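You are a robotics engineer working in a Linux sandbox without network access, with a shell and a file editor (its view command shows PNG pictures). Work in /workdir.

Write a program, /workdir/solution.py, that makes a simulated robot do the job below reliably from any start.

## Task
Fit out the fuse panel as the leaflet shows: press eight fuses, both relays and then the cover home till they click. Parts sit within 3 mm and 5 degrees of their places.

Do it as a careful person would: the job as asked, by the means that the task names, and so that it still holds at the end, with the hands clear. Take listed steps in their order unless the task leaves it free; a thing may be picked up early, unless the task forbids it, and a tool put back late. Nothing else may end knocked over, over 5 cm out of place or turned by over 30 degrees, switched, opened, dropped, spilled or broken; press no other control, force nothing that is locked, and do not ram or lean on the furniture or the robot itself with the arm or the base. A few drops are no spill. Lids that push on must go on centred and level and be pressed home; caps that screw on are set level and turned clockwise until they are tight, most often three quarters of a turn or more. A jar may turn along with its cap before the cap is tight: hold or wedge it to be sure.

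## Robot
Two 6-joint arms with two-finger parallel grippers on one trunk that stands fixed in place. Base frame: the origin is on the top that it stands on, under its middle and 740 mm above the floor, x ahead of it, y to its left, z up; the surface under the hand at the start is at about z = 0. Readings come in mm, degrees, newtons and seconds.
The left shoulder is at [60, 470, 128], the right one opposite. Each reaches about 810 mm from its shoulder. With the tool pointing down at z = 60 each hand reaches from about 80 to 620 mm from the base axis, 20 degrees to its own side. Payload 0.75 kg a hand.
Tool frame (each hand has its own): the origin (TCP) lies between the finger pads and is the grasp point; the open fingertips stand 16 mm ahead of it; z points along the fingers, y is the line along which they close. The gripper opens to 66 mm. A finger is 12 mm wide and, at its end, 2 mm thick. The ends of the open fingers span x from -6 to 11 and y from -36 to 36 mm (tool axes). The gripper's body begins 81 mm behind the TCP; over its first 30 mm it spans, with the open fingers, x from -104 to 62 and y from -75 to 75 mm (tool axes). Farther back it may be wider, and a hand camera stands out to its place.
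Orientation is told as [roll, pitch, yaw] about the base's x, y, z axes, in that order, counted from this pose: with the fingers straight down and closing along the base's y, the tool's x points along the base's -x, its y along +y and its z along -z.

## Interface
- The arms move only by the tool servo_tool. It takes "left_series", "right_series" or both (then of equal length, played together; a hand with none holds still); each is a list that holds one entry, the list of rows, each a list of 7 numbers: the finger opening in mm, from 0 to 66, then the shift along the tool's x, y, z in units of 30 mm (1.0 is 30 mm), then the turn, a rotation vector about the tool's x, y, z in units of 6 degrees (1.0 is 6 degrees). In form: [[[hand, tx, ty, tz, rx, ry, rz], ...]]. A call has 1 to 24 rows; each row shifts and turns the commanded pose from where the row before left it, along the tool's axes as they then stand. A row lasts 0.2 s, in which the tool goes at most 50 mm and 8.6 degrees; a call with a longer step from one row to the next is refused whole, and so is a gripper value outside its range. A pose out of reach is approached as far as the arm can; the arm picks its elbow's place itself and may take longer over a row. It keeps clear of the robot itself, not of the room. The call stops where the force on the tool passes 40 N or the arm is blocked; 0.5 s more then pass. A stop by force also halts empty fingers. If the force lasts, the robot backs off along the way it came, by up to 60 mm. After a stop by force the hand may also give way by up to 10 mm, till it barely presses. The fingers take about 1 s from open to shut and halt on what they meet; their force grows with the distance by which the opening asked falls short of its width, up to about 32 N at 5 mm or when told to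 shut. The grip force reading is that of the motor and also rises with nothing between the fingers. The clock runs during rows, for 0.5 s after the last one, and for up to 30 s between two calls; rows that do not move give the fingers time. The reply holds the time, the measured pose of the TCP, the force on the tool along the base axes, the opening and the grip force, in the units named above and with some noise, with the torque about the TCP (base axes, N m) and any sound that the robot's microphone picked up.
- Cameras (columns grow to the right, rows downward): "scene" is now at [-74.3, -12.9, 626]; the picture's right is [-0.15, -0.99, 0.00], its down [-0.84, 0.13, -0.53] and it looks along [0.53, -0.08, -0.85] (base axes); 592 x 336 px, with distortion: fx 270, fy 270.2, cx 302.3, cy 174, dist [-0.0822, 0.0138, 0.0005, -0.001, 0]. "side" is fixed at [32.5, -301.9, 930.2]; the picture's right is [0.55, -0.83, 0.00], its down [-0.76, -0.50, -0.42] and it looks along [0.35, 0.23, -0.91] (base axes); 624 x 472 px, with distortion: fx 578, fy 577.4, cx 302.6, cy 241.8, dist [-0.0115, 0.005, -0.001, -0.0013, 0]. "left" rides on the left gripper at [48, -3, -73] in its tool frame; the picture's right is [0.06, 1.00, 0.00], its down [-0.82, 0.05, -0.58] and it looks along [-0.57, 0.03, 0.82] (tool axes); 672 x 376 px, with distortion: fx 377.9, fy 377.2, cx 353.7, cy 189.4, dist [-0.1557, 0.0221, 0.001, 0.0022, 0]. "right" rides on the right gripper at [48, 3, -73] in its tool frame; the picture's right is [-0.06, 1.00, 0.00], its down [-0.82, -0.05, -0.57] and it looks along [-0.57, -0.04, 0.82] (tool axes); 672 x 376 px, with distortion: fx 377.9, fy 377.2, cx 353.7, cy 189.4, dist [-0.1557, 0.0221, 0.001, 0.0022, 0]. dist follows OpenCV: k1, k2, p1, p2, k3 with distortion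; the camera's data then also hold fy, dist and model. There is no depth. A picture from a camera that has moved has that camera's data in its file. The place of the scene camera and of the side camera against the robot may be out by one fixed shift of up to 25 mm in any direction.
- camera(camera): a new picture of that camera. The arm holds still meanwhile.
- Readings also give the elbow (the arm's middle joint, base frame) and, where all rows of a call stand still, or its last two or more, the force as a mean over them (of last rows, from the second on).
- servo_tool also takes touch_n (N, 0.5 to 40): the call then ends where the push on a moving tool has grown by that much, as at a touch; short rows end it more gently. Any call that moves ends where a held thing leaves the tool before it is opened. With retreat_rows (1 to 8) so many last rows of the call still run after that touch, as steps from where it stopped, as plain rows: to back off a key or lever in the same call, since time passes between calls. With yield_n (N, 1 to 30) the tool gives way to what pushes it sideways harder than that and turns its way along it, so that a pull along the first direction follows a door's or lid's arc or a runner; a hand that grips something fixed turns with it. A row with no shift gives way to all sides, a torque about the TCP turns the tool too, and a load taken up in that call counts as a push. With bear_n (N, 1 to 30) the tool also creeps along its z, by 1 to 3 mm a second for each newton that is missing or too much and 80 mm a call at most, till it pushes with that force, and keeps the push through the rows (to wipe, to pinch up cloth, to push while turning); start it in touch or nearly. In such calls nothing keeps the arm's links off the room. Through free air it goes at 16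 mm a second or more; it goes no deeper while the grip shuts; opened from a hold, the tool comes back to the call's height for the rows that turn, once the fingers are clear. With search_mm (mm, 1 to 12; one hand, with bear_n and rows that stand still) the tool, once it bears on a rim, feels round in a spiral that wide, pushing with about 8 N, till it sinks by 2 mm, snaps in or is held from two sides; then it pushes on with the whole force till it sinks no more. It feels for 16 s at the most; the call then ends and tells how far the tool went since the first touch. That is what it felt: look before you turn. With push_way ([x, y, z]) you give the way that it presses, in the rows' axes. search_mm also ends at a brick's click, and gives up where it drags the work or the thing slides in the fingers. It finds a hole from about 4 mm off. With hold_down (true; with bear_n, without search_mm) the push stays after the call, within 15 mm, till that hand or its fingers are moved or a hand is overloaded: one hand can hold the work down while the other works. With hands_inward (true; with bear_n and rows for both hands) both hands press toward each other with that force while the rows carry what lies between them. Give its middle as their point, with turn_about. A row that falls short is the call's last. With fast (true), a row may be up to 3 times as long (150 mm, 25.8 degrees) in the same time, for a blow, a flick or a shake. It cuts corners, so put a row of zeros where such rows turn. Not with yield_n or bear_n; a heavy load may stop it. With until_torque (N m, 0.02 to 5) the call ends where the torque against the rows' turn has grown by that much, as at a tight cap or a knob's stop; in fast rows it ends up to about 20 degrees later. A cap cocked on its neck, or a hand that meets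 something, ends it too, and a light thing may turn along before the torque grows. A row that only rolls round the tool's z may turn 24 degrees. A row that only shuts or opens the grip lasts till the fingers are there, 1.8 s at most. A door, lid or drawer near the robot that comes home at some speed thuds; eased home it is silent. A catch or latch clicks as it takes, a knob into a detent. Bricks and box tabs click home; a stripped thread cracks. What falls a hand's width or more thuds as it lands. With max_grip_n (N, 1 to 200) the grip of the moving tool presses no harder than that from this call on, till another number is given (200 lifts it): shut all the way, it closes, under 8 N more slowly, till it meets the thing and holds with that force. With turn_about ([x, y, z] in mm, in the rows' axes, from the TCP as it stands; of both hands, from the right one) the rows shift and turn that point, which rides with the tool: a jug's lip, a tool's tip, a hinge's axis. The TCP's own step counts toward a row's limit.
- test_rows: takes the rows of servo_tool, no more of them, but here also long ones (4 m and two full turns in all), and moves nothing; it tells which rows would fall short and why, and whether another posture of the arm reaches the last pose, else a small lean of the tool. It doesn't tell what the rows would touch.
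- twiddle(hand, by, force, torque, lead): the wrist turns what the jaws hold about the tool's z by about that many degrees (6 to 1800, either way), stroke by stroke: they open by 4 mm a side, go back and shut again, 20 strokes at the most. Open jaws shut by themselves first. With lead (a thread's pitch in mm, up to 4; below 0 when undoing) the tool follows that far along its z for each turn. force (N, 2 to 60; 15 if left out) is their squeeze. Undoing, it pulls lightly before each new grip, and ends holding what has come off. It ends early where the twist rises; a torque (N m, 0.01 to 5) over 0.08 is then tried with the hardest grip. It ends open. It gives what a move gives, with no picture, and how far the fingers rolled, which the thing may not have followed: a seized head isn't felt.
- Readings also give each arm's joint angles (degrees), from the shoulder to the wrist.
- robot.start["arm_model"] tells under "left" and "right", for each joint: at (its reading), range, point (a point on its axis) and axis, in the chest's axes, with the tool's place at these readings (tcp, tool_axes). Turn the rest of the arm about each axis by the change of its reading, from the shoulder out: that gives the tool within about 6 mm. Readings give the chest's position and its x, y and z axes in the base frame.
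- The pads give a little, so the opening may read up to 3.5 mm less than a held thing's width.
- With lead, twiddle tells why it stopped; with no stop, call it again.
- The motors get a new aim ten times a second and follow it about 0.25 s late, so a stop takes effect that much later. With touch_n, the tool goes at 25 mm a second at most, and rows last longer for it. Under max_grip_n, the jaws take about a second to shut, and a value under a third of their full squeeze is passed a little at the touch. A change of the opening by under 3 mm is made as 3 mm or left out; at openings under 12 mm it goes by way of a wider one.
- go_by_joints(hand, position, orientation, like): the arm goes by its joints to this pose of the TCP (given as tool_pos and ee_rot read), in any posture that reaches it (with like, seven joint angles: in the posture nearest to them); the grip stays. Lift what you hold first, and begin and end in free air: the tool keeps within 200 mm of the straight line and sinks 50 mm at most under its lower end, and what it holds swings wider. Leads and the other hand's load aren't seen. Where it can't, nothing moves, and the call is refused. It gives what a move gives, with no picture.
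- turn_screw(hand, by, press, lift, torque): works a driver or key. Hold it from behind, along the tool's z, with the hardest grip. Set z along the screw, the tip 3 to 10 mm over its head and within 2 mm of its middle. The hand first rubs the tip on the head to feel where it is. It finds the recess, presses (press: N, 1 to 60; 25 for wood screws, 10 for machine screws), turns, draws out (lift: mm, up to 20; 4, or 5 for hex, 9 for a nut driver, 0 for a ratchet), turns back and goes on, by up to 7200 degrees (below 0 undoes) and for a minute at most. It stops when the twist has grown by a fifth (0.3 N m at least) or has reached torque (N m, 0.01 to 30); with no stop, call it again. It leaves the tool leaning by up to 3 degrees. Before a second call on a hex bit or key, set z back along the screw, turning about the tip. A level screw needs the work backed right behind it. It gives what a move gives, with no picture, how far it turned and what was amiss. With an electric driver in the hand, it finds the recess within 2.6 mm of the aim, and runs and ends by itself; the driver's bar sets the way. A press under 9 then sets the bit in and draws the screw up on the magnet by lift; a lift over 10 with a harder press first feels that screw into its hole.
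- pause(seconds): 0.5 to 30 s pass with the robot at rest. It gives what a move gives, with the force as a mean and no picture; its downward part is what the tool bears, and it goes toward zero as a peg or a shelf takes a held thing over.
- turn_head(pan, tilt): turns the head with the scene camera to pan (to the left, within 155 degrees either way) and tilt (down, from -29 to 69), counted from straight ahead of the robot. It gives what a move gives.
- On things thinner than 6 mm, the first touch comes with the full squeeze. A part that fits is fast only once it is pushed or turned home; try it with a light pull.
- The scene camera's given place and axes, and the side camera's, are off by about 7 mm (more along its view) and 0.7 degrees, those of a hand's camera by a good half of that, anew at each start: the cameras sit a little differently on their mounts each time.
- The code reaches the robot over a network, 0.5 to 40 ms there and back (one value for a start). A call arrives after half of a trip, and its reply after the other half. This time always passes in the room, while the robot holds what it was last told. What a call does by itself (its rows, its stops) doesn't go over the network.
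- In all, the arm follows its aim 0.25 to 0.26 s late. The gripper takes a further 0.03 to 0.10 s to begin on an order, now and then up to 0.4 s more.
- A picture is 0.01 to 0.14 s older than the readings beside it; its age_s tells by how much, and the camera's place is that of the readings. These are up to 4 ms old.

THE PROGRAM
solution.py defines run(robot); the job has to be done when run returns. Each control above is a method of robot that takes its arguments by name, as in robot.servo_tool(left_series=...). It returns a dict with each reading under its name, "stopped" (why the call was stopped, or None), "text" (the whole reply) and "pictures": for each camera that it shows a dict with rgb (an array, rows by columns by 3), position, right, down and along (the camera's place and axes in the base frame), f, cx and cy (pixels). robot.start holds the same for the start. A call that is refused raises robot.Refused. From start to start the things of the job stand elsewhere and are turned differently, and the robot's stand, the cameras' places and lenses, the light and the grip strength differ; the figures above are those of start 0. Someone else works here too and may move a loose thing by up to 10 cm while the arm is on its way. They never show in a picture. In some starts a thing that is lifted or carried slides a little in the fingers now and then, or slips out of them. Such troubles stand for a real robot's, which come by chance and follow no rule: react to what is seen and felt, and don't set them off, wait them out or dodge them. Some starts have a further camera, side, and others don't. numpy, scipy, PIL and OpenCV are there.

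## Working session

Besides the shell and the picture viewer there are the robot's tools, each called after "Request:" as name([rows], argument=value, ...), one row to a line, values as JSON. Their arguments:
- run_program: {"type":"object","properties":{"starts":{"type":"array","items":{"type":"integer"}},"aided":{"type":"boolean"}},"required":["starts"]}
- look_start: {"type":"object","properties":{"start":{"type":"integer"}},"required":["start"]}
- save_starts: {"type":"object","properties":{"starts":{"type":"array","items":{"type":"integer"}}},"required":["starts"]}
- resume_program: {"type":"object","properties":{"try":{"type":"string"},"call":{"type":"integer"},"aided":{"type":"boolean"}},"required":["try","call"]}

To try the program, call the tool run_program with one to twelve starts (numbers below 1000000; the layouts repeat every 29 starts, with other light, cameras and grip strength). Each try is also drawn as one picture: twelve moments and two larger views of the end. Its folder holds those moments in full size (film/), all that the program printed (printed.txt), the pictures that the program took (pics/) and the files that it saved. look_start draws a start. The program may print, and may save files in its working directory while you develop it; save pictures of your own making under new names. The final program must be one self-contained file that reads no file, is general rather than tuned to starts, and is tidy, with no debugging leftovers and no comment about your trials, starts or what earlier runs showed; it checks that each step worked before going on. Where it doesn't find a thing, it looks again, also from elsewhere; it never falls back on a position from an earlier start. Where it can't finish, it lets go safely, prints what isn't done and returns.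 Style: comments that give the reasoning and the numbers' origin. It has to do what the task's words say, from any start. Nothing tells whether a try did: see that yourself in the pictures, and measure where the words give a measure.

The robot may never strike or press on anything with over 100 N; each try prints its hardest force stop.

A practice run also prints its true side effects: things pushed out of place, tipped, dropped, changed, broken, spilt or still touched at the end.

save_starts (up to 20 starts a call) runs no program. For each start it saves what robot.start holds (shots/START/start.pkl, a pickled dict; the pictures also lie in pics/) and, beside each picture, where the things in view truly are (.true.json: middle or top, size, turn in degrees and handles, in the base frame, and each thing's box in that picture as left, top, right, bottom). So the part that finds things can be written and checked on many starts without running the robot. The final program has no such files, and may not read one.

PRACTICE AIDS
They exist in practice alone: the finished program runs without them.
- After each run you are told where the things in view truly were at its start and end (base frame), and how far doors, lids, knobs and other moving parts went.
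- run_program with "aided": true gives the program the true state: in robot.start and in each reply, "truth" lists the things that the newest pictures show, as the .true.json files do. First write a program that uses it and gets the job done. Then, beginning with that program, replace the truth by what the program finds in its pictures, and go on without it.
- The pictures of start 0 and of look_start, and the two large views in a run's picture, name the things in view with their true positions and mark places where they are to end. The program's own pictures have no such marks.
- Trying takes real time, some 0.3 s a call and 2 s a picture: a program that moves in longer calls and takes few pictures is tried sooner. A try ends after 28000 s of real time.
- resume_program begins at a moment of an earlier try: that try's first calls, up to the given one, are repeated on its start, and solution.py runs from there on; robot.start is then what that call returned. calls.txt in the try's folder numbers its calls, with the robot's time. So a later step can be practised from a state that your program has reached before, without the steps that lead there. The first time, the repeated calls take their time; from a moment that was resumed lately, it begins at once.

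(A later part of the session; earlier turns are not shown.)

```bash
cd /workdir && python3 dg.py 044_start148 | cut -c1-250
```

```text
== runs/044_start148
 Fr s0.9/3.5
354 SETBACK the fingers landed on something
427 gre Fr(l-30) s0.8/1.5 Tr45 s0.9/1.3 g-1.4,+1.0 w3:1.0 w3:1.5 h0.2 d[-0.1,-0.2]>[-0.1,-0.2]10.5 d[0.1,0.5]>[0.1,0.5]10.5 d[-0.2,-0.2]>[-0.2,-0.2]8.8 d[-0.0,-0.3]>[-0.0,-0.3]6.3 d[0.2,-0.5]>[0.2,-0.5]4.7 d[0.1,-0.4]>[0.1,-0.4]2.6 d[0.1,-0.2]>[0.1,-
537 SETBACK the part does not go into its socket
562 SETBACK the part is not where it was left
589 gre h0.3(0.14) Tr45 s0.3/1.5 g-1.9,+0.8 w2:1.1 w3:1.3 h1.1
622 SETBACK the part has slid in the fingers
660 gre Tr45 s0.3/1.3 g-2.5,+1.3 w4:1.0 w3:1.5 h0.2 d[0.3,-1.2]>[0.3,-1.2]10.5 d[-0.0,0.4]>[-0.0,0.4]8.5 d[-0.1,0.7]>[-0.1,0.7]7.1 d[-0.2,0.6]>[-0.2,0.6]5.5 d[-0.4,0.2]>[-0.4,0.2]3.3 d[-0.6,0.3]>[-0.6,0.3]2.9 d[0.1,0.2]>[0.1,0.2]2.1 d[0.1,0.1]>[0.1,0
 Fr(l-15) s1.7/4.0
736 SETBACK the fingers landed on something
 Fr(l-15) s1.2/4.5
801 SETBACK the fingers landed on something
906 ora Fr(l-45) s0.4/2.4 Tr45 s0.1/1.1 g-0.9,+0.4 w3:1.5 w3:0.9 h-0.8 d[0.1,0.1]>[0.1,0.1]11.2 d[-0.4,-0.4]>[-0.4,-0.4]9.3 d[0.1,0.3]>[0.1,0.3]7.7 d[0.2,1.4]>[0.2,1.4]7.1 d[0.3,0.8]>[0.3,0.8]5.9 d[0.2,0.7]>[0.2,0.7]5.6 p3/7N p6/8N p9/11N p12/16N p15
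 Fr s1.3/2.3
978 STOPPED stopped in row 16 (right hand): the held thing left the tool; the commanded pose
978 SETBACK stopped in row 16 (right hand): the held thing left the tool; the commanded pose is now the measured one
1005 blu Tr45 s0.4/1.1 g-2.1,+0.7 w2:2.0 w3:0.7 h0.3 d[0.5,0.6]>[0.5,0.6]10.0 d[0.3,-0.1]>[0.3,-0.1]7.4 d[0.3,-0.3]>[0.3,-0.3]6.6 d[0.3,-0.1]>[0.3,-0.1]6.0 d[0.2,0.5]>[0.2,0.5]5.4 d[0.1,0.8]>[0.1,0.8]5.2 p3/10N p6/15N p9/19N w4:0.9 h-0.1 OK
1082 red Fr s0.4/2.4 Tr45 s1.0/1.0 !lift(0.92 -1.0 5.8 p1) g-4.8,+4.4 w2:1.4 w3:1.1 h0.3 d[1.4,0.0]>[1.4,0.0]13.8 d[0.3,0.1]>[0.3,0.1]11.8 d[-1.0,-0.7]>[-1.0,-0.7]7.6 d[-0.0,0.8]>[-0.0,0.8]5.7 d[0.3,0.7]>[0.3,0.7]4.9 d[0.0,-0.8]>[0.0,-0.8]2.0 d[-0.1,
1170 SETBACK the part does not go into its socket
1195 SETBACK the part is not where it was left
1244 red h-0.9(0.23) Tr45 s1.3/1.4 g-1.8,+1.0 w3:1.2 w3:1.5 h-0.8 d[-0.1,1.2]>[-0.1,1.2]14.3 d[-0.6,-0.1]>[-0.6,-0.1]12.7 d[1.1,-1.4]>[1.1,-1.4]9.8 d[-0.1,0.5]>[-0.1,0.5]8.7 d[-0.4,-0.1]>[-0.4,-0.1]4.7 d[-0.4,-0.4]>[-0.4,-0.4]4.7 d[-0.4,0.8]>[-0.4,0.
1338 blu Fl Tr45 s1.2/1.4 g-3.1,+0.7 w10:1.1 w11:0.1 h-0.1 d[0.2,0.2]>[0.2,0.2]11.5 d[0.3,-0.5]>[0.3,-0.5]10.4 d[-0.4,-0.1]>[-0.4,-0.1]8.2 d[-0.4,-0.2]>[-0.4,-0.2]5.9 d[-0.2,0.4]>[-0.2,0.4]3.9 d[0.4,0.5]>[0.4,0.5]3.0 d[0.2,0.8]>[0.2,0.8]2.0 d[0.1,0.6
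 Fr s1.0/3.8
1400 SETBACK the fingers landed on something
1473 red Fr(l-30) s1.2/1.5 Tr48 s0.5/1.1 g-1.8,+0.8 w10:0.8 w12:0.5 h0.1 d[-0.2,-0.6]>[-0.2,-0.6]10.9 d[0.4,0.9]>[0.4,0.9]9.4 d[0.4,0.5]>[0.4,0.5]8.6 d[0.4,0.1]>[0.4,0.1]6.8 d[0.4,-0.3]>[0.4,-0.3]5.1 d[0.2,-0.2]>[0.2,-0.2]3.4 d[0.4,0.0]>[0.4,0.0]3.0 
1515 DRAG yellow [84.46 -3.69  2.46] right [ 0.    0.21 -0.98] [33.81 -9.06  0.  ]
 s2.8/6.0
1542 SETBACK the fingers landed on something
1588 DRAG yellow [91.32 -1.2   2.46] right [ 0.    0.21 -0.98] [19.32 -5.18  0.  ]
 s2.2/5.7
1612 SETBACK the fingers landed on something
1644 DRAG yellow [92.69 -3.41  2.46] right [ 0.    0.21 -0.98] [19.32 -5.18  0.  ]
 s1.0/6.4
1670 SETBACK the fingers landed on something
1700 DRAG yellow [90.3  -3.24  2.46] right [-0.    0.21 -0.98] [19.32 -5.18  0.  ]
 s2.2/5.6
1728 SETBACK the fingers landed on something
1772 DRAG yellow [87.27 -2.52  2.46] right [-0.    0.21 -0.98] [20.  0.  0.]
 s1.5/5.3
1803 SETBACK the fingers landed on something
1831 DRAG yellow [85.01 -5.07  2.46] right [-0.    0.21 -0.98] [33.81 -9.06  0.  ]
 s0.6/4.3
1858 SETBACK the fingers landed on something
1885 DRAG yellow [84.42 -6.88  2.46] right [ 0.21 -0.   -0.98] [33.81 -9.06  0.  ]
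 s0.5/6.4
1913 SETBACK the fingers landed on something
1947 DRAG yellow [86.79 -8.35  2.46] right [-0.    0.21 -0.98] [20.  0.  0.]
 s2.4/5.8
1972 SETBACK the fingers landed on something
2016 DRAG yellow [84.05 -6.2   2.46] right [ 0.21  0.   -0.98] [33.81 -9.06  0.  ]
 s1.7/5.4
2042 SETBACK the fingers landed on something
2085 DRAG yellow [84.28 -6.64  2.46] left [-0.   -0.41 -0.91] [33.81 -9.06  0.  ]
 s1.6/1.8
2128 drag [ 21.44 -11.52   0.92] [-11.3  11.8   2.3]
2129 drag [ 30.92 -12.91   1.06] [-11.5  11.7   0.2]
2130 drag [ 34.9  -13.68   1.05] [-12.9  11.8   1.7]
 Fr(l-15) s0.7/4.5
2156 SETBACK the fingers landed on something
2228 yel Fl(l-30) Tr50 s0.3/1.3 g-2.1,+0.5 w5:1.1 w11:0.6 h-0.0 d[0.9,-1.3]>[0.9,-1.3]8.0 d[0.1,0.3]>[0.1,0.3]6.9 d[-0.1,-0.7]>[-0.1,-0.7]3.8 d[-0.1,-0.4]>[-0.1,-0.4]3.4 d[-0.1,0.3]>[-0.1,0.3]2.8 d[-0.0,1.4]>[-0.0,1.4]2.3 p3/10N p6/13N p9/17N w10:0.2
2269 bro Tr50 s1.0/1.5 g-0.2,+0.7 w3:1.2 w9:0.6 h0.2 d[0.8,-0.5]>[0.8,-0.5]10.5 d[0.2,-0.4]>[0.2,-0.4]10.5 d[-1.4,0.3]>[-1.4,0.3]6.5 d[-0.1,0.5]>[-0.1,0.5]6.3 d[-0.3,0.9]>[-0.3,0.9]5.2 d[0.2,0.6]>[0.2,0.6]2.9 d[0.1,0.6]>[0.1,0.6]2.1 d[0.0,0.6]>[0.0,0
2372 rel Fr s0.7/2.5 Tr45 g+0.3,-0.6 w2:1.4 w3:1.4 h0.0 d[0.3,-1.0]>[0.3,-1.0]11.2 d[0.2,-0.5]>[0.2,-0.5]9.8 d[0.0,0.5]>[0.0,0.5]8.9 d[0.6,1.8]>[0.6,1.8]8.5 d[0.3,1.4]>[0.3,1.4]8.3 p3/4N p6/9N p9/12N p12/15N p15/18N w4:0.1 h-0.7 OK
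2444 rel Fr(l15) s0.1/1.6 Tr45 g-0.9,-1.4 w8:1.3 w11:0.4 h0.0 d[-0.1,-0.1]>[-0.1,-0.1]10.7 d[0.5,1.0]>[0.5,1.0]9.8 d[-0.2,-0.0]>[-0.2,-0.0]8.0 d[-0.2,0.1]>[-0.2,0.1]7.1 d[-0.1,0.6]>[-0.1,0.6]6.9 d[-0.2,0.6]>[-0.2,0.6]6.2 d[-0.1,0.6]>[-0.1,0.6]6.0 p3/
 h-0.1 h-0.8 h0.0(0.00) h-0.4 h-0.3 h-0.1 h-0.3 h-0.1 h0.0(0.00) h-0.2 h0.0 h-0.2 w6:0.9 w4:0.2 w4:0.2 d[-0.2,1.7]>[-0.1,-1.1]7.5 p18/18N RESULT cover
2553 END cpu 377
```

```bash
cd /workdir && python3 dg.py 044_start151 | cut -c1-250
```

```text
== runs/044_start151
44 STOPPED stopped in row 11 (left hand): the force on the tool passed its limit at 40 N (t
44 SETBACK stopped in row 11 (left hand): the force on the tool passed its limit at 40 N (the readings are from after the stop); the commanded pose is no
50 STOPPED stopped in row 10 (left hand): the force on the tool passed its limit at 40 N (t
50 SETBACK stopped in row 10 (left hand): the force on the tool passed its limit at 40 N (the readings are from after the stop); the commanded pose is no
56 STOPPED stopped in row 5 (left hand): the force on the tool passed its limit at 40 N (th
56 SETBACK stopped in row 5 (left hand): the force on the tool passed its limit at 40 N (the readings are from after the stop); the commanded pose is now
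62 STOPPED stopped in row 6 (left hand): the force on the tool passed its limit at 40 N (th
62 SETBACK stopped in row 6 (left hand): the force on the tool passed its limit at 40 N (the readings are from after the stop); the commanded pose is now
392 gre Fr Tr45 g-0.7,+0.3 w7:0.6 w3:0.2 h-0.0 d[0.8,-0.2]>[0.8,-0.2]12.7 d[0.3,-0.6]>[0.3,-0.6]10.5 d[-0.7,0.3]>[-0.7,0.3]8.3 d[-1.0,0.3]>[-1.0,0.3]6.7 d[-0.9,0.0]>[-0.9,0.0]5.5 d[-0.7,0.4]>[-0.7,0.4]4.6 d[-0.8,0.8]>[-0.8,0.8]4.2 d[-0.3,1.1]>[-0.3,1
428 ora Tr45 g-0.3,-0.2 w6:0.5 w3:0.2 h0.0 d[-0.1,0.3]>[-0.1,0.3]12.8 d[0.0,0.9]>[0.0,0.9]11.1 d[0.4,0.2]>[0.4,0.2]8.1 d[0.4,0.2]>[0.4,0.2]7.0 d[0.3,0.2]>[0.3,0.2]5.5 d[0.3,0.2]>[0.3,0.2]5.4 d[0.2,0.3]>[0.2,0.3]5.2 p3/10N p6/12N p9/16N w3:0.8 h-0.1 O
507 blu Fr(l-30) Tr45 s1.8/-0.6 g-0.8,-0.0 w6:0.6 w2:0.1 h0.0 d[-0.4,-0.7]>[-0.4,-0.7]10.2 d[-0.7,0.3]>[-0.7,0.3]9.1 d[-0.6,1.4]>[-0.6,1.4]7.1 d[-0.4,1.3]>[-0.4,1.3]6.8 d[-0.4,0.5]>[-0.4,0.5]5.7 d[-0.6,0.7]>[-0.6,0.7]4.7 d[-0.6,0.8]>[-0.6,0.8]4.5 p3/
577 red Fr Tr45 g-0.1,+0.5 w6:1.1 w2:0.3 h0.1 d[-0.7,-0.4]>[-0.7,-0.4]8.9 d[0.7,0.9]>[0.7,0.9]11.9 d[0.6,0.5]>[0.6,0.5]10.4 d[0.2,-1.2]>[0.2,-1.2]6.9 d[-0.2,0.4]>[-0.2,0.4]7.6 d[-0.1,0.2]>[-0.1,0.2]6.1 d[-0.1,0.3]>[-0.1,0.3]5.7 p3/8N p6/12N p9/16N w3
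661 blu Fr Tr45 !lift(0.82 -2.2 -5.4 p-0) g+1.9,-5.6 w11:0.9 w11:0.3 h1.7(0.45)
685 SETBACK the part has slid in the fingers
719 blu Tr45 g+0.3,+0.1 w11:0.6 w11:0.4 h0.0 d[0.3,-0.3]>[0.3,-0.3]8.9 d[0.4,-0.2]>[0.4,-0.2]7.2 d[0.2,0.3]>[0.2,0.3]6.8 d[0.2,1.1]>[0.2,1.1]6.6 d[0.1,0.9]>[0.1,0.9]5.6 p3/8N p6/12N p9/15N w12:0.3 h0.3 OK
801 red Fl s0.3/1.2 Tr50 g+0.6,+1.1 w12:0.7 w10:0.2 h0.1 d[-0.0,-0.4]>[-0.0,-0.4]11.0 d[0.1,1.1]>[0.1,1.1]10.2 d[0.2,-1.3]>[0.2,-1.3]6.9 d[0.4,0.8]>[0.4,0.8]6.2 d[0.4,1.4]>[0.4,1.4]4.7 d[0.4,1.2]>[0.4,1.2]4.3 d[0.0,0.9]>[0.0,0.9]4.2 p3/7N p6/13N p9/1
882 yel Fr(l15) Tl48 !take(0.13 2.7 3.4 p-0)
894 SETBACK the part is no longer there
956 yel Fr Tl48 !take(0.14 3.2 3.0 p-0)
972 SETBACK the part is no longer there
1040 yel Fr(l-15) Tl48 !take(0.15 2.7 2.6 p0)
1056 SETBACK the part is no longer there
1124 yel Fr(l-15) Tl48 !take(0.12 3.4 2.6 p-0)
1140 SETBACK the part is no longer there
1209 yel Fl Tl48 g-2.3,-0.4 w10:2.0 w10:0.2 h0.1 d[-0.1,0.4]>[-0.1,0.4]12.2 d[-0.0,0.3]>[-0.0,0.3]11.0 d[0.5,-1.1]>[0.5,-1.1]9.7 d[0.0,0.9]>[0.0,0.9]7.3 d[0.4,0.2]>[0.4,0.2]5.3 d[0.4,-0.6]>[0.4,-0.6]4.8 d[0.4,-0.9]>[0.4,-0.9]4.5 d[0.3,-0.9]>[0.3,-0.9
1289 bro Fr Tl45 !take(0.08 3.2 2.6 p-0)
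1305 SETBACK the part is no longer there
1376 bro Fl Tl45 g-1.9,-0.1 w10:1.9 w9:0.1 h0.1 d[0.3,0.1]>[0.3,0.1]10.4 d[0.8,0.6]>[0.8,0.6]7.7 d[0.7,0.8]>[0.7,0.8]5.8 d[0.6,-0.1]>[0.6,-0.1]5.7 d[0.5,-0.6]>[0.5,-0.6]4.8 d[0.5,-0.6]>[0.5,-0.6]4.5 p3/9N p6/13N p9/14N w10:0.3 h0.3 OK
1448 rel Fr Tr45 g-0.5,-0.3 w3:1.3 w2:0.5 h-0.0 d[0.7,-0.8]>[0.7,-0.8]12.8 d[1.0,-0.1]>[1.0,-0.1]11.3 d[0.2,1.0]>[0.2,1.0]9.9 d[-0.2,-0.1]>[-0.2,-0.1]8.4 d[-0.4,0.2]>[-0.4,0.2]7.4 d[-0.4,0.2]>[-0.4,0.2]6.8 d[-0.6,0.1]>[-0.6,0.1]5.4 d[-0.5,0.3]>[-0.5,
1519 rel Fr Tr45 g+0.2,+0.1 w11:1.0 w9:0.3 h-0.0 d[-0.3,1.1]>[-0.3,1.1]10.2 d[-0.1,0.1]>[-0.1,0.1]8.8 d[0.1,0.1]>[0.1,0.1]7.9 d[-0.2,0.1]>[-0.2,0.1]7.2 d[-0.3,0.4]>[-0.3,0.4]6.3 d[-0.3,0.6]>[-0.3,0.6]6.0 p3/12N p6/15N p9/18N p12/21N w12:0.2 h-0.1 OK
 h-0.2 h-0.3 h-0.2 h-0.2 h-0.3 h-0.2 h-0.4 h-0.5 h-0.4 h-0.5 w0:3.5 w0:0.0 w0:0.0 d[-0.4,-0.5]>[1.4,1.5]5.8 p9/20N RESULT cover
1622 END cpu 168
```

```bash
cd /workdir && head -40 runs/044_start151/out.txt | cut -c1-200; cat src/i_ready.py
```

```text
44 STOPPED stopped in row 11 (left hand): the force on the tool passed its limit at 40 N (t
44 SETBACK stopped in row 11 (left hand): the force on the tool passed its limit at 40 N (the readings are from after the stop); the commanded pose is now the measured one
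50 STOPPED stopped in row 10 (left hand): the force on the tool passed its limit at 40 N (t
50 SETBACK stopped in row 10 (left hand): the force on the tool passed its limit at 40 N (the readings are from after the stop); the commanded pose is now the measured one
56 STOPPED stopped in row 5 (left hand): the force on the tool passed its limit at 40 N (th
56 SETBACK stopped in row 5 (left hand): the force on the tool passed its limit at 40 N (the readings are from after the stop); the commanded pose is now the measured one
62 STOPPED stopped in row 6 (left hand): the force on the tool passed its limit at 40 N (th
62 SETBACK stopped in row 6 (left hand): the force on the tool passed its limit at 40 N (the readings are from after the stop); the commanded pose is now the measured one
83 tips True [-1.86  0.07 18.79] res [0.76 0.89 8.74 0.38 2.04 0.3 ] [ 0.63 -1.16  0.43 -2.72 -1.69 -3.76]
148 tips True [ 3.89 -0.4  15.04] res [0.99 1.49 0.62 0.43 0.4  0.52] [-0.26 -0.19  0.37 -0.38  1.81 -1.93]
152 leaflet (array([174.28,  25.43]), np.float64(-1.8096049969785248))
235 search [0. 0. 0.] 900 16
235 holder [  -1.8 -200. ]
247   cover [ 24.28 201.47] 173.98372496136716 0.9908256880733946
257   examine red 1 True [107.26 -92.52   2.46] [0. 0. 1.] 0.83 0.64
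262   examine red 2 True [106.92 -92.61   2.46] [0. 0. 1.] 0.78 0.95
267   examine orange 1 True [  73.57 -294.28    2.46] [0. 0. 1.] 0.87 0.52
272   examine orange 2 True [  73.41 -294.27    2.46] [0. 0. 1.] 0.81 0.66
277   examine yellow 1 True [ 156.87 -220.51    2.46] [0. 0. 1.] 0.87 0.62
281   examine yellow 2 True [ 156.83 -220.27    2.46] [0. 0. 1.] 0.83 0.93
293   examine blue 1 True [99.81 20.99  2.46] [0. 0. 1.] 0.86 0.39
298   examine blue 2 False [100.77  21.1    2.46] [0. 0. 1.] 0.73 0.85
303   examine red 1 True [-115.25   42.47    2.46] [0. 0. 1.] 0.86 0.0
308   examine red 2 True [-115.02   41.13    2.46] [0. 0. 1.] 0.81 0.91
318   examine relay 1 True [ 187.36 -324.06    7.5 ] [0. 0. 1.] 0.62 1.22
323   examine relay 2 True [ 187.12 -324.      7.5 ] [0. 0. 1.] 0.67 1.33
329   examine relay 1 True [-183.99  -53.52    7.5 ] [0. 0. 1.] 0.79 0.14
336   examine relay 2 True [-183.84  -53.96    7.5 ] [0. 0. 1.] 0.77 0.16
340   examine brown 1 True [-155.35 -175.58    2.46] [0. 0. 1.] 0.76 0.56
345   examine brown 2 True [-155.38 -175.81    2.46] [0. 0. 1.] 0.67 0.56
350   examine blue 1 True [  -8.82 -292.12    2.46] [0. 0. 1.] 0.86 0.88
354   examine blue 2 True [  -9.05 -292.14    2.46] [0. 0. 1.] 0.74 0.93
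359   examine green 1 True [  28.71 -315.61    2.46] [0. 0. 1.] 0.78 0.69
364   examine green 2 True [  28.68 -315.57    2.46] [0. 0. 1.] 0.72 0.81
364 fetch green [  28.68 -315.57    2.46] right gap 31.1 lean 0 -> [-190.  -130.     1.7]
376   refit pick [0.84] [ 0.19 -0.41 -0.07  0.06 -0.04 -0.07]
379   sunk [-0.47 -0.46 -0.31] [-5.8 -2.5  1.3]
380   gap 17.8
392   examine green 1 True [-188.4  -128.93    2.46] [0. 0. 1.] 0.72 0.14
392 take green [-188.4  -128.93    2.46] right 45

# ---------------------------------------------------------------- getting an arm ready

def park(arm, room):
    """Take the hand up and out to its own side, ahead of its shoulder."""
    place = arm.chain.shoulder * vec(0, 1, 0) + vec(290, 0, 270)
    hand = arm.hand_at(arm.chain.joints(pose(pointing_down(), place)))
    if norm(hand[:3, 3] - arm.hand[:3, 3]) > 50:
        travel(arm, room, hand, OPEN)


def calibrate(arm, room):
    """Fit the arm's model to views of the panel from postures as unlike as possible; measure the tips."""
    hands = [hand for distance in (220, 280) for hand in vantages(arm, room, Z * PLATE_TOP, distance)]
    blank = arm.framed(arm.robot.start["pictures"][arm.side], OPEN)
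    words = np.c_[WORDS[:, :2], np.full(len(WORDS), PLATE_TOP)]
    # The first view is aimed with the roughest model, so it should show the labels with room round them.
    shown = np.array([[np.min([blank.shows(blank.project(words + off, hand @ inv(arm.tips)))
                               for off in reach * np.array([X, -X, Y, -Y])], axis=0).sum() for reach in (11, 25)]
                      for hand in hands])
    joints = np.array([arm.joints_for(hand) for hand in hands]) * vec(3, 3, 3, 1, 1, 0.5)
    novelty = np.full(len(hands), 9.0)
    for _ in range(14):
        if len(arm.sightings) >= 6:
            break
        merit = novelty * (shown[:, 0] >= min(10, shown[:, 0].max() - 2)) if arm.sightings else shown.sum(1) * np.minimum(novelty, 1)
        choice = merit.argmax()
        novelty = np.minimum(novelty, norm(joints - joints[choice]))
        view = look_from(arm, room, hands[choice])
        agree = fit_camera(view, (10, 3 * DEG), (True, True, False, False)) if arm.sightings else 0
        if agree < 8:
            view.pose = arm.camera_at(arm.q)
            agree = lock_on(view) - 4
        if agree >= 8:
            arm.learn(view)
    if len(arm.sightings) < 4:
        raise Setback("the panel's labels were not seen clearly")
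    # The tips show against bare table, which is all round the panel; a few views make sure of it.
    side = np.sign(arm.chain.shoulder[1])
    for count, (x, y) in enumerate([(-170, 120), (-190, 20), (-140, 210), (120, 160), (-170, -80), (120, 60)]):
        view = watch(arm, room, vec(x, side * y, 0), 260)
        if count >= 1 and view and arm.find_tips(view):
            return
    raise Setback("the fingertips were not seen clearly")
```

View /workdir/runs/044_start151/film.png

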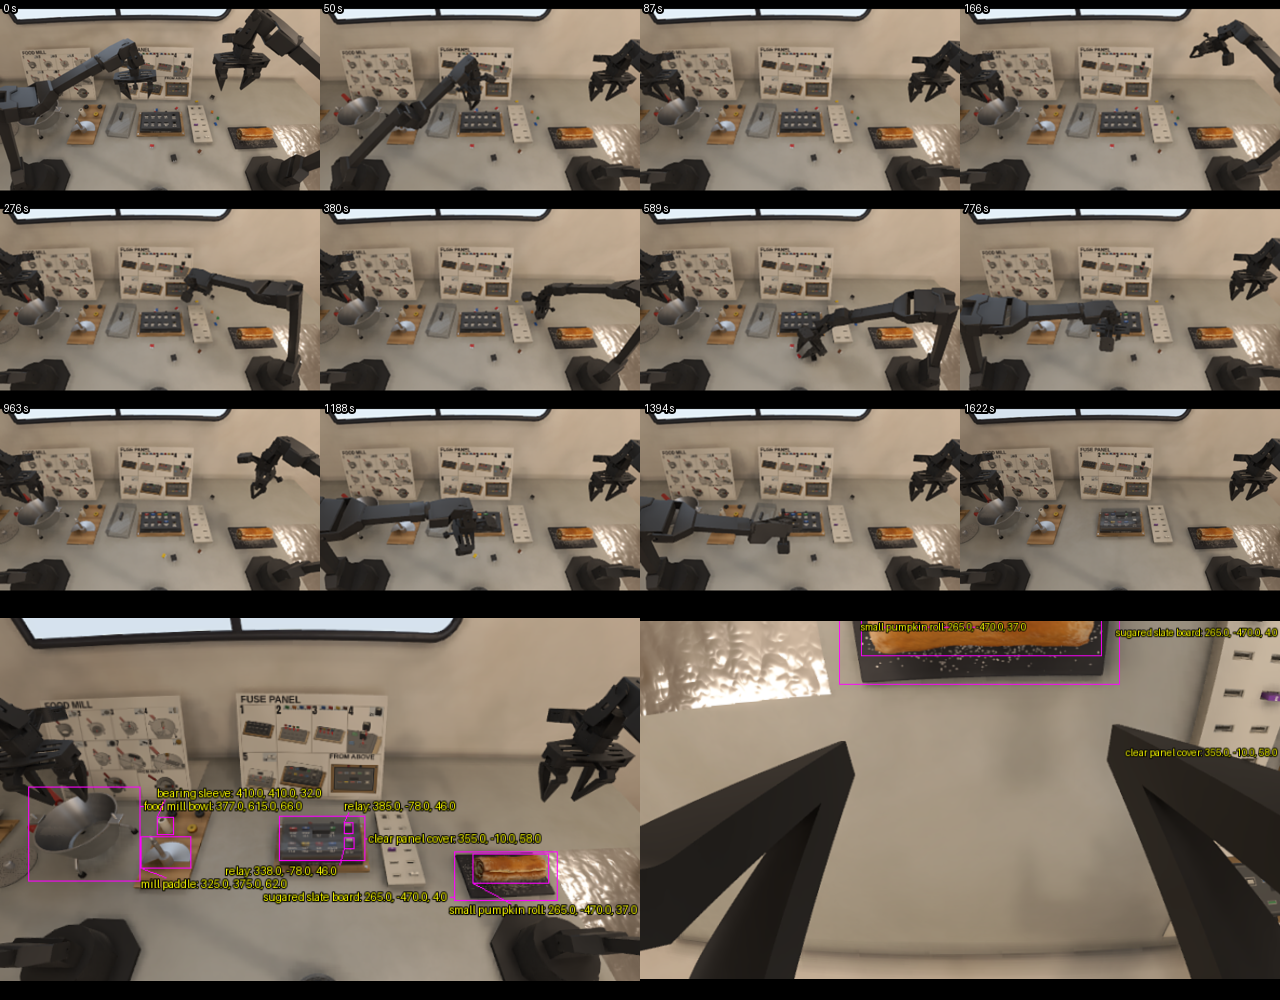

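```bash
cd /workdir && ls runs/044_start151 runs/044_start151/film | head -40; sed -n 1,60p runs/044_start151/calls.txt | cut -c1-220
```

```text
runs/044_start151:
calls.txt
film
film.png
log.pkl
out.txt
pics
printed.txt
solution.py

runs/044_start151/film:
00_0s.png
01_50s.png
02_87s.png
03_166s.png
04_276s.png
05_380s.png
06_589s.png
07_776s.png
08_963s.png
09_1188s.png
10_1394s.png
11_1622s.png
1 1.0 s go_by_joints
2 1.8 s go_by_joints
3 4.4 s servo_tool
4 7.8 s servo_tool
5 8.6 s servo_tool
6 8.6 s camera
7 14.5 s servo_tool
8 18.9 s servo_tool
9 19.6 s servo_tool
10 19.7 s camera
11 25.4 s servo_tool
12 30.0 s servo_tool
13 30.7 s servo_tool
14 30.8 s camera
15 36.4 s servo_tool
16 40.5 s servo_tool
17 41.3 s servo_tool
18 41.3 s camera
19 44.4 s servo_tool
20 45.1 s servo_tool
21 45.9 s go_by_joints
22 46.6 s servo_tool
23 47.5 s go_by_joints
24 50.3 s servo_tool
25 51.0 s servo_tool
26 51.8 s go_by_joints
27 52.5 s servo_tool
28 53.7 s servo_tool
29 54.6 s go_by_joints
30 56.3 s servo_tool
31 57.1 s servo_tool
32 57.8 s go_by_joints
33 58.6 s servo_tool
34 59.7 s servo_tool
35 60.6 s go_by_joints
36 62.5 s servo_tool
37 63.3 s servo_tool
38 64.0 s go_by_joints
39 64.8 s servo_tool
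40 65.9 s servo_tool
41 66.8 s go_by_joints
42 68.6 s servo_tool
43 69.4 s servo_tool
44 69.4 s camera
45 75.4 s servo_tool
46 76.4 s servo_tool
47 77.1 s servo_tool
48 77.2 s camera
49 79.7 s servo_tool
50 80.5 s servo_tool
51 80.5 s camera
52 82.3 s servo_tool
53 83.0 s servo_tool
54 83.1 s camera
55 87.4 s servo_tool
56 91.3 s servo_tool
57 92.0 s servo_tool
58 92.1 s camera
59 98.1 s servo_tool
60 99.8 s servo_tool
```

```bash
cd /workdir && cat src/g_room.py
```

```text
# ---------------------------------------------------------------- the things, and room for the hand

def skin(box, spacing):
    """Points on the faces of a box."""
    axes = [np.linspace(low, high, 2 + int((high - low) / spacing)) for low, high in box]
    points = np.array(np.meshgrid(*axes)).reshape(3, -1).T
    return points[(points[..., None] == np.array(box)).any((1, 2))]


class Shape:
    """A part's own frame starts in the middle of its head: x runs to the pins, y along its width."""

    def __init__(self, boxes, length, pins, head, seated, leeway):
        self.head = corners_of(((0, 0), (-head[0], head[0]), (-head[1], head[1])))  # what stands out on the head's face
        self.pins = pins  # y of a pin's middle, half its width, and z of its outer face
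        self.solids, self.seated = [corners_of(box) for box in boxes], seated  # seated: the head's height at home
        self.body = np.c_[np.min(boxes, axis=(0, 2)), np.max(boxes, axis=(0, 2))]
        self.whole = np.array([(0, length), *self.body[1:]])
        self.middle, self.half = self.body.mean(1), np.ptp(self.body, axis=1) / 2
        self.take_gap = 2 * self.half[1] + 14  # the opening with which the hand comes down on it
        self.leave_gap = 2 * self.half[1] + leeway  # in the socket it leaves the fingers midway to the next part
        reach = pins[0] + pins[1]
        self.points = np.vstack([skin(self.body, 5), skin(((self.body[0, 1], length), (-reach, reach), (-pins[2], pins[2])), 4)])


# Sizes from outlines in close pictures; the fuse is the standard blade type, with a rim on its head.
# A relay's head bears a white label.
FUSE = Shape([((0, 2.2), (-9.55, 9.55), (-2.46, 2.46)), ((2.2, 12.1), (-9.27, 9.27), (-2.42, 2.42))],
             length=18.8, pins=(4.6, 2.6, 0.3), head=(9.7, 2.65), seated=49.4, leeway=9)
RELAY = Shape([((0, 22), (-11, 11), (-7.12, 7.12)), ((22, 24.2), (-10.97, 10.97), (-7.5, 7.5))],
              length=31.0, pins=(3.95, 1.55, 4.0), head=(8.07, 4.63), seated=61.3, leeway=15)

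TABLE = grid((-290, 350), (-460, 340), 20, 0).reshape(-1, 3)  # where the job's things may lie
LEVELS = 0, 10, 18, 28, 40  # the table, the board, the holder, the panel's tier and its plate
HOLDER = ((-115, 115), (-45, 45), (0, 18))
COVER = ((-98, 98), (-55, 55), (0, 42))
COVER_HANDLE = ((-21.7, 21.7), (-5.8, 5.8), (42, 56))
HANDLE_TOP = COVER_HANDLE[2][1]
LEAFLET_FACE = pose(rot(Y * 28 * DEG))
LEAFLET = ((0, 170), (-210, 210), (0, 301))  # its face, and all that lies behind it


def shape_of(name):
    return RELAY if name == "relay" else FUSE


class Part:
    def __init__(self, name, p):
        self.name, self.pose = name, p
        self.shape = shape_of(name)
        self.home = False

    @property
    def middle(self):
        return apply(self.pose, self.shape.middle)


# The rest of the hand, measured like FINGER: rails, camera, the motor that stands out behind, and the wrist.
HAND_BODY = np.vstack([skin(box, 19) for box in (
    ((-26, 26), (-76, 76), (-118, -86)), ((40, 70), (-18, 18), (-115, -86)), ((-140, -80), (-27, 27), (-168, -112)),
    ((-108, 58), (-30, 30), (-130, -97)), ((-50, 35), (-36, 36), (-250, -130)))])


def hand_skin(gap):
    """Points on the hand, and the room that each needs: the farther from the tips, the less sure it is."""
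    depths = vec(0, 2, 4, 7, 10, 14, 18, 23, 29, 36, 44, 53, 63, 74, 85)
    x0, x1, inner, outer = (np.interp(depths, FINGER[:, 0], column) for column in FINGER.T[1:])
    fingers = [np.c_[x0 + share * (x1 - x0), way * (gap / 2 + y), -depths]
               for share in (0, 0.33, 0.67, 1) for y in (inner, outer) for way in (-1, 1)]
    points = np.vstack(fingers + [HAND_BODY])
    return points, 0.7 - 0.045 * points[:, 2]


def distances(points, blocks):
    """From each point to the nearest of some (pose, box) blocks; below 0 inside one."""
    frames = np.array([p for p, _ in blocks], np.float32)
    boxes = np.array([box for _, box in blocks], np.float32)
    local = (np.float32(points) - frames[:, None, :3, 3]) @ frames[:, :3, :3]
    beyond = np.maximum(boxes[:, None, :, 0] - local, local - boxes[:, None, :, 1])
    return (norm(np.maximum(beyond, 0)) + np.minimum(beyond.max(-1), 0)).min(0)


def hidden(eye, points, blocks):
    """Whether one of the blocks stands between the eye and each point."""
    frames, boxes = np.array([p for p, _ in blocks]), np.array([box for _, box in blocks])
    start = (eye - frames[:, None, :3, 3]) @ frames[:, :3, :3]
    way = (points - eye) @ frames[:, :3, :3] + 1e-9
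    a, b = (boxes[:, None, :, 0] - start) / way, (boxes[:, None, :, 1] - start) / way
    return (np.maximum(np.minimum(a, b).max(-1), 0) < np.minimum(np.maximum(a, b).min(-1), 1)).any(0)


class Room:
    """What stands on the table, in the panel's frame."""

    def __init__(self, panel):
        self.robot_base = inv(panel)
        self.parts = []
        self.holder = self.cover = None
        self.duds = []  # places where something looked like a part but was none
        self.awkward = []  # places where a part was laid down but could then not be taken
        self.tried = []  # hand poses since the last part went home: a grip that led nowhere is not repeated
        self.last_seen = {}  # by name: where to look first for a thing that has gone missing
        self.leaflet = flat_pose(140, 0, 0)  # the middle of its foot; till it is measured, keep well clear

    def surroundings(self):
        """What stands round the work, as (pose, box) blocks."""
        here = np.eye(4)
        blocks = [(self.robot_base, ((-55, 55), (-55, 55), (0, 130))), (self.robot_base, ((-40, 40), (-40, 40), (0, 700)))]
        blocks += [(self.robot_base, ((-60, 165), (y - 110, y + 110), (0, 70))) for y in (-470, 470)]  # the arms' feet
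        blocks += [(self.leaflet @ LEAFLET_FACE, LEAFLET), (here, ((372, 470), (-900, 900), (0, 900)))]  # and the wall
        blocks += [(here, ((57, 75), (y - 8, y + 8), (0, 28))) for y in (-30, 30)]  # the panel's two terminal posts
        # Other work stands on both sides. Left: a tray of parts, a food mill and its leaflet. Right: a cake on a slate.
        boxes = [((-120, 140), (316, 460), (0, 50)), ((-120, 175), (362, 900), (0, 135)), ((175, 372), (385, 900), (0, 270)),
                 ((-155, -25), (-575, -346), (0, 9)), ((-127, -53), (-550, -370), (0, 70)), ((-260, 372), (-900, -575), (0, 70))]
        return blocks + [(here, box) for box in boxes]

    def tops(self):
        """The panel's three steps and the holder: what a part may lie on."""
        blocks = [(np.eye(4), ((-x, x), (-y, y), (0, z))) for (x, y), z in ((BOARD, 10), (TIER, 28), (PLATE, PLATE_TOP))]
        return blocks + [(self.holder, HOLDER)] * (self.holder is not None)

    def top_under(self, point):
        return max([0] + [box[2][1] for p, box in self.tops() if within(apply(inv(p), point), 0, (box[0][1], box[1][1]))])

    def props(self):
        """What a part may lean on."""
        return self.tops() + [(part.pose, part.shape.body) for part in self.parts if part.home]

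    def fixtures(self):
        spares = self.holder, ((-105, 105), (-32, 32), (0, 29))  # spare fuses stand 10 mm out of its slots
        return self.surroundings() + self.tops() + [spares] * (self.holder is not None)

    def blocks(self, without=None):
        blocks = self.fixtures() + [(part.pose, part.shape.whole) for part in self.parts if part is not without]
        if self.cover is not None and without is not COVER:
            blocks += [(self.cover, COVER), (self.cover, COVER_HANDLE)]
        return blocks

    def clearance(self, arm, hand, gap, without=None, load=np.zeros((0, 3))):
        """Room to spare round the hand, the forearm and `load` (points in the hand's frame)."""
        points, needs = hand_skin(gap)
        wrist, elbow = apply(hand, (0, 0, -216)), apply(arm.base, arm.chain.elbow(arm.joints_for(hand)))
        body = apply(hand, points)
        table = (body[:, 2] - needs)[points[:, 2] < -20].min()
        points = np.vstack([body, np.linspace(wrist, elbow, 9), apply(hand, load)])
        needs = np.r_[needs, np.full(9, 45), np.zeros(len(load))]
        return min(table + 3, (distances(points, self.blocks(without)) - needs).min())

    def table_colour(self, view):
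        """The colour of the bare table in a view; None if too little of it shows."""
        bare = TABLE[(distances(TABLE, self.blocks()) > 8) & ~hidden(view.pose[:3, 3], TABLE + Z, self.blocks())]
        pixels = view.project(bare)
        pixels = pixels[view.shows(pixels)]
        return np.percentile(read_at(view.rgb, pixels[None])[0], 60, axis=0) + 1 if len(pixels) > 8 else None

    def lacks(self, name):
        if name == "cover":
            return self.cover is None
        return sum(part.name == name for part in self.parts) < sum(socket[0] == name for socket in SOCKETS)

    def loose(self, name):
        return [part for part in self.parts if part.name == name and not part.home]

    def lose(self, thing, place, why):
        """Strike off a part or the cover, to be looked for round that place; returns the setback."""
        if thing is COVER:
            self.cover, self.last_seen["cover"] = None, place
        else:
            self.parts.remove(thing)
            self.last_seen[thing.name] = place
        return Setback(why)

    def allows(self, arm, hand, gap, without=None, margin=4 * DEG):
        """Whether the arm can come straight down onto this pose, and no hand has just been there in vain."""
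        alike = (norm((hand - other)[:3, 3]) < 6 and np.abs((hand * other)[:3, 1:3].sum(0)).min() > np.cos(20 * DEG)
                 for other in self.tried)
        return (not any(alike) and all(arm.chain.margin(arm.joints_for(shifted(hand, Z * up))) > margin for up in (0, 60))
                and all(self.clearance(arm, shifted(hand, Z * up), gap, without) > 0 for up in (0, 25, 60, 100)))
```

View /workdir/runs/044_start151/film/01_50s.png

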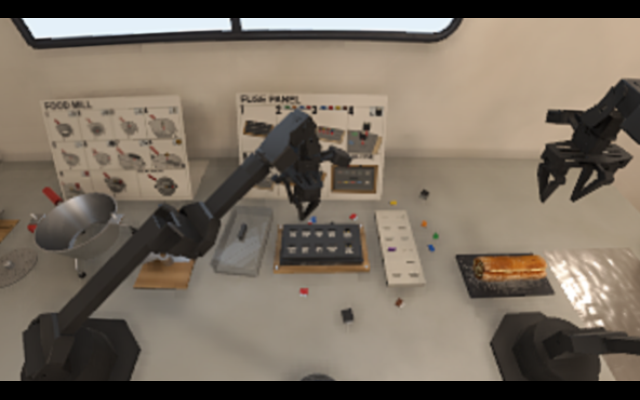

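```bash
cd /workdir && cat src/h_plan.py; cat mv2.py
```

```text
# ---------------------------------------------------------------- planning

HOVER = 1.2  # tips that rub on the table drag the hand aside when they shut
TRAVEL_HEIGHT = 115.0  # tips over the cover, the cake and the seated relays, with the arm's sag to spare


def raised(arm, hand, height):
    """Joint values up a vertical line to that height, as far as the arm can follow it."""
    path = [arm.joints_for(hand)]
    least = min(DEG, arm.chain.margin(path[0]) - DEG)  # a joint that is at its stop already may stay there
    for up in np.arange(20, height - hand[2, 3] + 20, 20):
        q = arm.joints_for(shifted(hand, Z * up))
        if arm.chain.margin(q) < least or np.abs(q - path[-1]).max() > 30 * DEG:
            break
        path.append(q)
    return path


def spaced(corners):
    """Joint values along straight ways between the corners, so close that no part of the arm jumps 40 mm."""
    levers = vec(650, 600, 450, 200, 230, 150)
    return np.vstack([np.linspace(a, b, 2 + int(norm((b - a) * levers) / 30))[1:] for a, b in zip(corners, corners[1:])])


def travel(arm, room, goal, gap=None):
    """Rise, swing across by the joints, and come down to `goal`."""
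    height = TRAVEL_HEIGHT - min([0, *(arm.load @ goal[2, :3])])
    up, down = raised(arm, arm.hand_at(arm.aim), height), raised(arm, goal, height)[::-1]
    ends = np.array([up[-1], down[0]])
    least = min(DEG, min(map(arm.chain.margin, ends)) - DEG)
    # The soft arm trails up to 20 mm below its aim. Only where nothing else will do is that left out.
    for wanted, sag in ((22, 20), (8, 20), (8, 0)):
        # Where the straight swing would graze something, the shoulder first lifts and the elbow draws in;
        # near the robot's mast the waist turns outward as well.
        for out, (lift, tuck) in product((0, 15), ((0, 0), (7, 0), (14, 14), (15, 0), (25, 15), (35, 35), (25, -5), (48, 38))):
            vias = ends + vec(out * np.sign(arm.chain.shoulder[1]), -lift, tuck, 0, 0, 0) * DEG
            if min(map(arm.chain.margin, vias)) < least:
                continue
            path = spaced([ends[0], *vias, ends[1]])
            # The ends may have to be near something; the room that is asked for grows with the way from them.
            from_end = 25 * np.minimum(np.arange(len(path)), np.arange(len(path))[::-1])
            if all(room.clearance(arm, shifted(arm.hand_at(q), -Z * sag), OPEN, arm.held, arm.load) > min(wanted, 0.2 * way)
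                   for q, way in zip(path, from_end) if way > 25):
                if (wanted, sag) != (22, 20): dbg('  TIGHT', wanted, sag, out, lift, tuck)  #D
                arm.play(up[1:])
                arm.play([ends[0], *(vias if lift else []), ends[1], *down], gap)
                return
    raise Setback("no free way for the arm")


def upright_grip(shape, tilt):
    """The hand in a lying part's frame, leaning back over its head by `tilt`, camera side down.

    Turned by a right angle, the part stands upright with the camera looking down on its head. The
    lower corner of the tips sits just over the table; the other one stays clear of the plate.
    """
    corner = vec(0.8 if shape is FUSE else 6.0, 0, max(HOVER - shape.half[2], -3.5))
    return pose(pointing_down(0, -tilt), corner + TIP_HALF * vec(np.cos(tilt), 0, np.sin(tilt)))


def seat_of(shape, x, y):
    """A part's pose in its socket, with the side that lay on top toward the robot."""
    return pose(np.column_stack([-Z, -Y, -X]), (x, y, shape.seated))


def opening(width, slack):
    return min(width + 2 * slack, OPEN)


def free_spots(room, part):
    """Places with open table round them, the nearest to the panel first: the model is best there."""
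    spots = grid((-250, 150), (-330, 250), 20, 8).reshape(-1, 3)
    spots = spots[distances(spots, room.blocks(part)) > 26]
    for place in room.awkward:
        spots = spots[norm(spots - place) > 30]
    return spots[np.argsort(norm(spots))] * vec(1, 1, 0)


def takeable(arm, room, part, lying, grip, margin):
    """Whether the hand fits there, with nothing between its low camera and the part's head."""
    if not room.allows(arm, lying @ grip, part.shape.take_gap, part, margin):
        return False
    sight = np.linspace((lying @ grip @ inv(arm.tips))[:3, 3], lying[:3, 3], 15)
    return distances(sight, room.blocks(part)).min() > 13


def open_places(room, part):
    """Yield poses, flat on the table and turned every way, in which a part would lie free."""
    for spot in free_spots(room, part):
        for heading in np.arange(0, 360, 15) * DEG:
            yield flat_pose(*spot[:2], heading, part.shape.half[2]) @ pose(place=-part.shape.middle)


def stagings(arm, room, part, grip):
    """Yield poses, flat on the table, from which the arm can take the part with that upright grip."""
    # The part never lands exactly as planned, so the take must also work a little off.
    offs = [np.zeros(6)] + [vec(3 * a, 3 * b, 0, 0, 0, 6 * DEG * c) for a, b, c in product((-1, 1), repeat=3)]
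    for margin in (14 * DEG, 7 * DEG):
        for lying in open_places(room, part):
            if all(takeable(arm, room, part, nudged(lying, off), grip, margin) for off in offs):
                yield lying


def fetch_grips(part):
    """Ways to pinch a part as it lies, the surest first: (hand, opening)."""
    shape, axes = part.shape, part.pose[:3, :3]
    corners = apply(part.pose, corners_of(shape.whole))
    flat = abs(axes[2, 2]) > 0.8
    options = []
    for axis, cost in ((1, 0), (0, 3), (2, 5)):  # across its width, end to end, across its thickness
        if abs(axes[2, axis]) > 0.72:
            continue
        square = np.arctan2(axes[1, axis], axes[0, axis])
        for skew in (0, 12, -12, 24, -24, 36, -36):
            across = rot(Z * (square + skew * DEG)) @ X
            extent = corners @ across
            centre = part.middle + across * ((extent.max() + extent.min()) / 2 - part.middle @ across)
            lowest = max(corners[:, 2].min() + HOVER, centre[2] - 5)
            for side in (-90, 90):
                for lean in vec(0, 15, -15, 30, -30, 45, -45) * DEG:
                    turned = pointing_down(square + (skew + side) * DEG, lean)
                    for rise in np.arange(0, corners[:, 2].max() - lowest - 3.5, 4):
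                        hand = pose(turned, (*centre[:2], lowest + rise + TIP_HALF * abs(np.sin(lean))))
                        for slack, tight in ((6, 0), (3.5, 2), (2, 4)):
                            options.append((cost + abs(skew) / 3 + abs(lean) * 3 * flat + rise / 3 + tight,
                                            hand, opening(np.ptp(extent), slack)))
    options.sort(key=lambda option: option[0])
    return [option[1:] for option in options]


def laid_down(shape, hand, held, lying):
    """The hand's pose that lays a held part as nearly as it can in the pose `lying`.

    The hand only swings about its closing line, till its camera or its motor nears the table:
    a part topples the rest of the way.
    """
    line = hand[:3, 1]
    lean = np.arctan2(np.cross(-Z, hand[:3, 2]) @ line, -hand[2, 2])
    flat = [np.arctan2(np.cross(up, Z) @ line, up[2]) for up in (held[:3, 2], -held[:3, 2])]
    possible = np.clip(flat, -48 * DEG - lean, 32 * DEG - lean)
    swing = rot(line * possible[np.abs(possible - flat).argmin()])
    turn = rot(Z * (yaw_of(lying) - yaw_of(swing @ held[:3, :3]))) @ swing
    move = pose(turn, apply(lying, shape.middle) - turn @ apply(held, shape.middle))
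    ends = np.vstack([apply(move @ held, corners_of(shape.whole)), apply(move @ hand, TIP_HALF * np.array([X, -X]))])
    return shifted(move @ hand, Z * (0.5 - ends[:, 2].min()))


def vantages(arm, room, target, distance, leans=(35, 22, 48, 8, -6), stride=15):
    """Hand poses in reach, well over the table, from which the camera looks straight at a point."""
    for lean in vec(*leans) * DEG:  # at 35 degrees the camera looks straight down
        for yaw in np.arange(0, 360, stride) * DEG:
            camera = pose(pointing_down(yaw, lean)) @ inv(arm.tips)
            hand = pose(pointing_down(yaw, lean), target - camera[:3, 2] * distance - camera[:3, 3])
            if (arm.chain.margin(arm.joints_for(hand)) > 5 * DEG and room.clearance(arm, hand, OPEN) > 15
                    and all(norm(hand[:3, 3] - place) > 50 for place in arm.unreached)):
                yield hand


def look_from(arm, room, hand):
    arm.unreached.append(hand[:3, 3])  # a setback on the way leaves it on the list
    travel(arm, room, hand, OPEN)
    arm.unreached.pop()
    arm.rest()
    return arm.look()


def watch(arm, room, target, distance, unlike=()):
    """Take a picture of a point, as steeply as may be and 30 degrees from each of the views `unlike`."""
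    others = [(target - view.pose[:3, 3]) / norm(target - view.pose[:3, 3]) for view in unlike]
    options = []
    for reach in (distance, 1.4 * distance):
        for hand in vantages(arm, room, target, reach):
            camera = hand @ inv(arm.tips)
            apart = np.arccos(np.clip(max([0.87] + [camera[:3, 2] @ other for other in others]), -1, 1))
            ring = target + np.vstack([np.eye(3), -np.eye(3)[:2]]) * vec(10, 10, 3)
            options.append((4 * camera[2, 2] - 5 * apart + 0.3 * np.abs(arm.joints_for(hand) - arm.q).max() + 2 * reach / distance
                            + hidden(camera[:3, 3], ring, room.fixtures()).sum(), hand))
    return look_from(arm, room, min(options, key=lambda option: option[0])[1]) if options else None
from dev import *
run,t0,t1=sys.argv[1],float(sys.argv[2]),float(sys.argv[3])
for l in load(run):
    if l['kind']=='mv' and t0<=l['t']<=t1: print('%.1f'%l['t'],l['side'][0],l['hand'][:3,3].round(1),'q',(l['q']/DEG).round(1),'lag',(l['aim']-l['q'])/DEG,l['F'],l['gap'])
```

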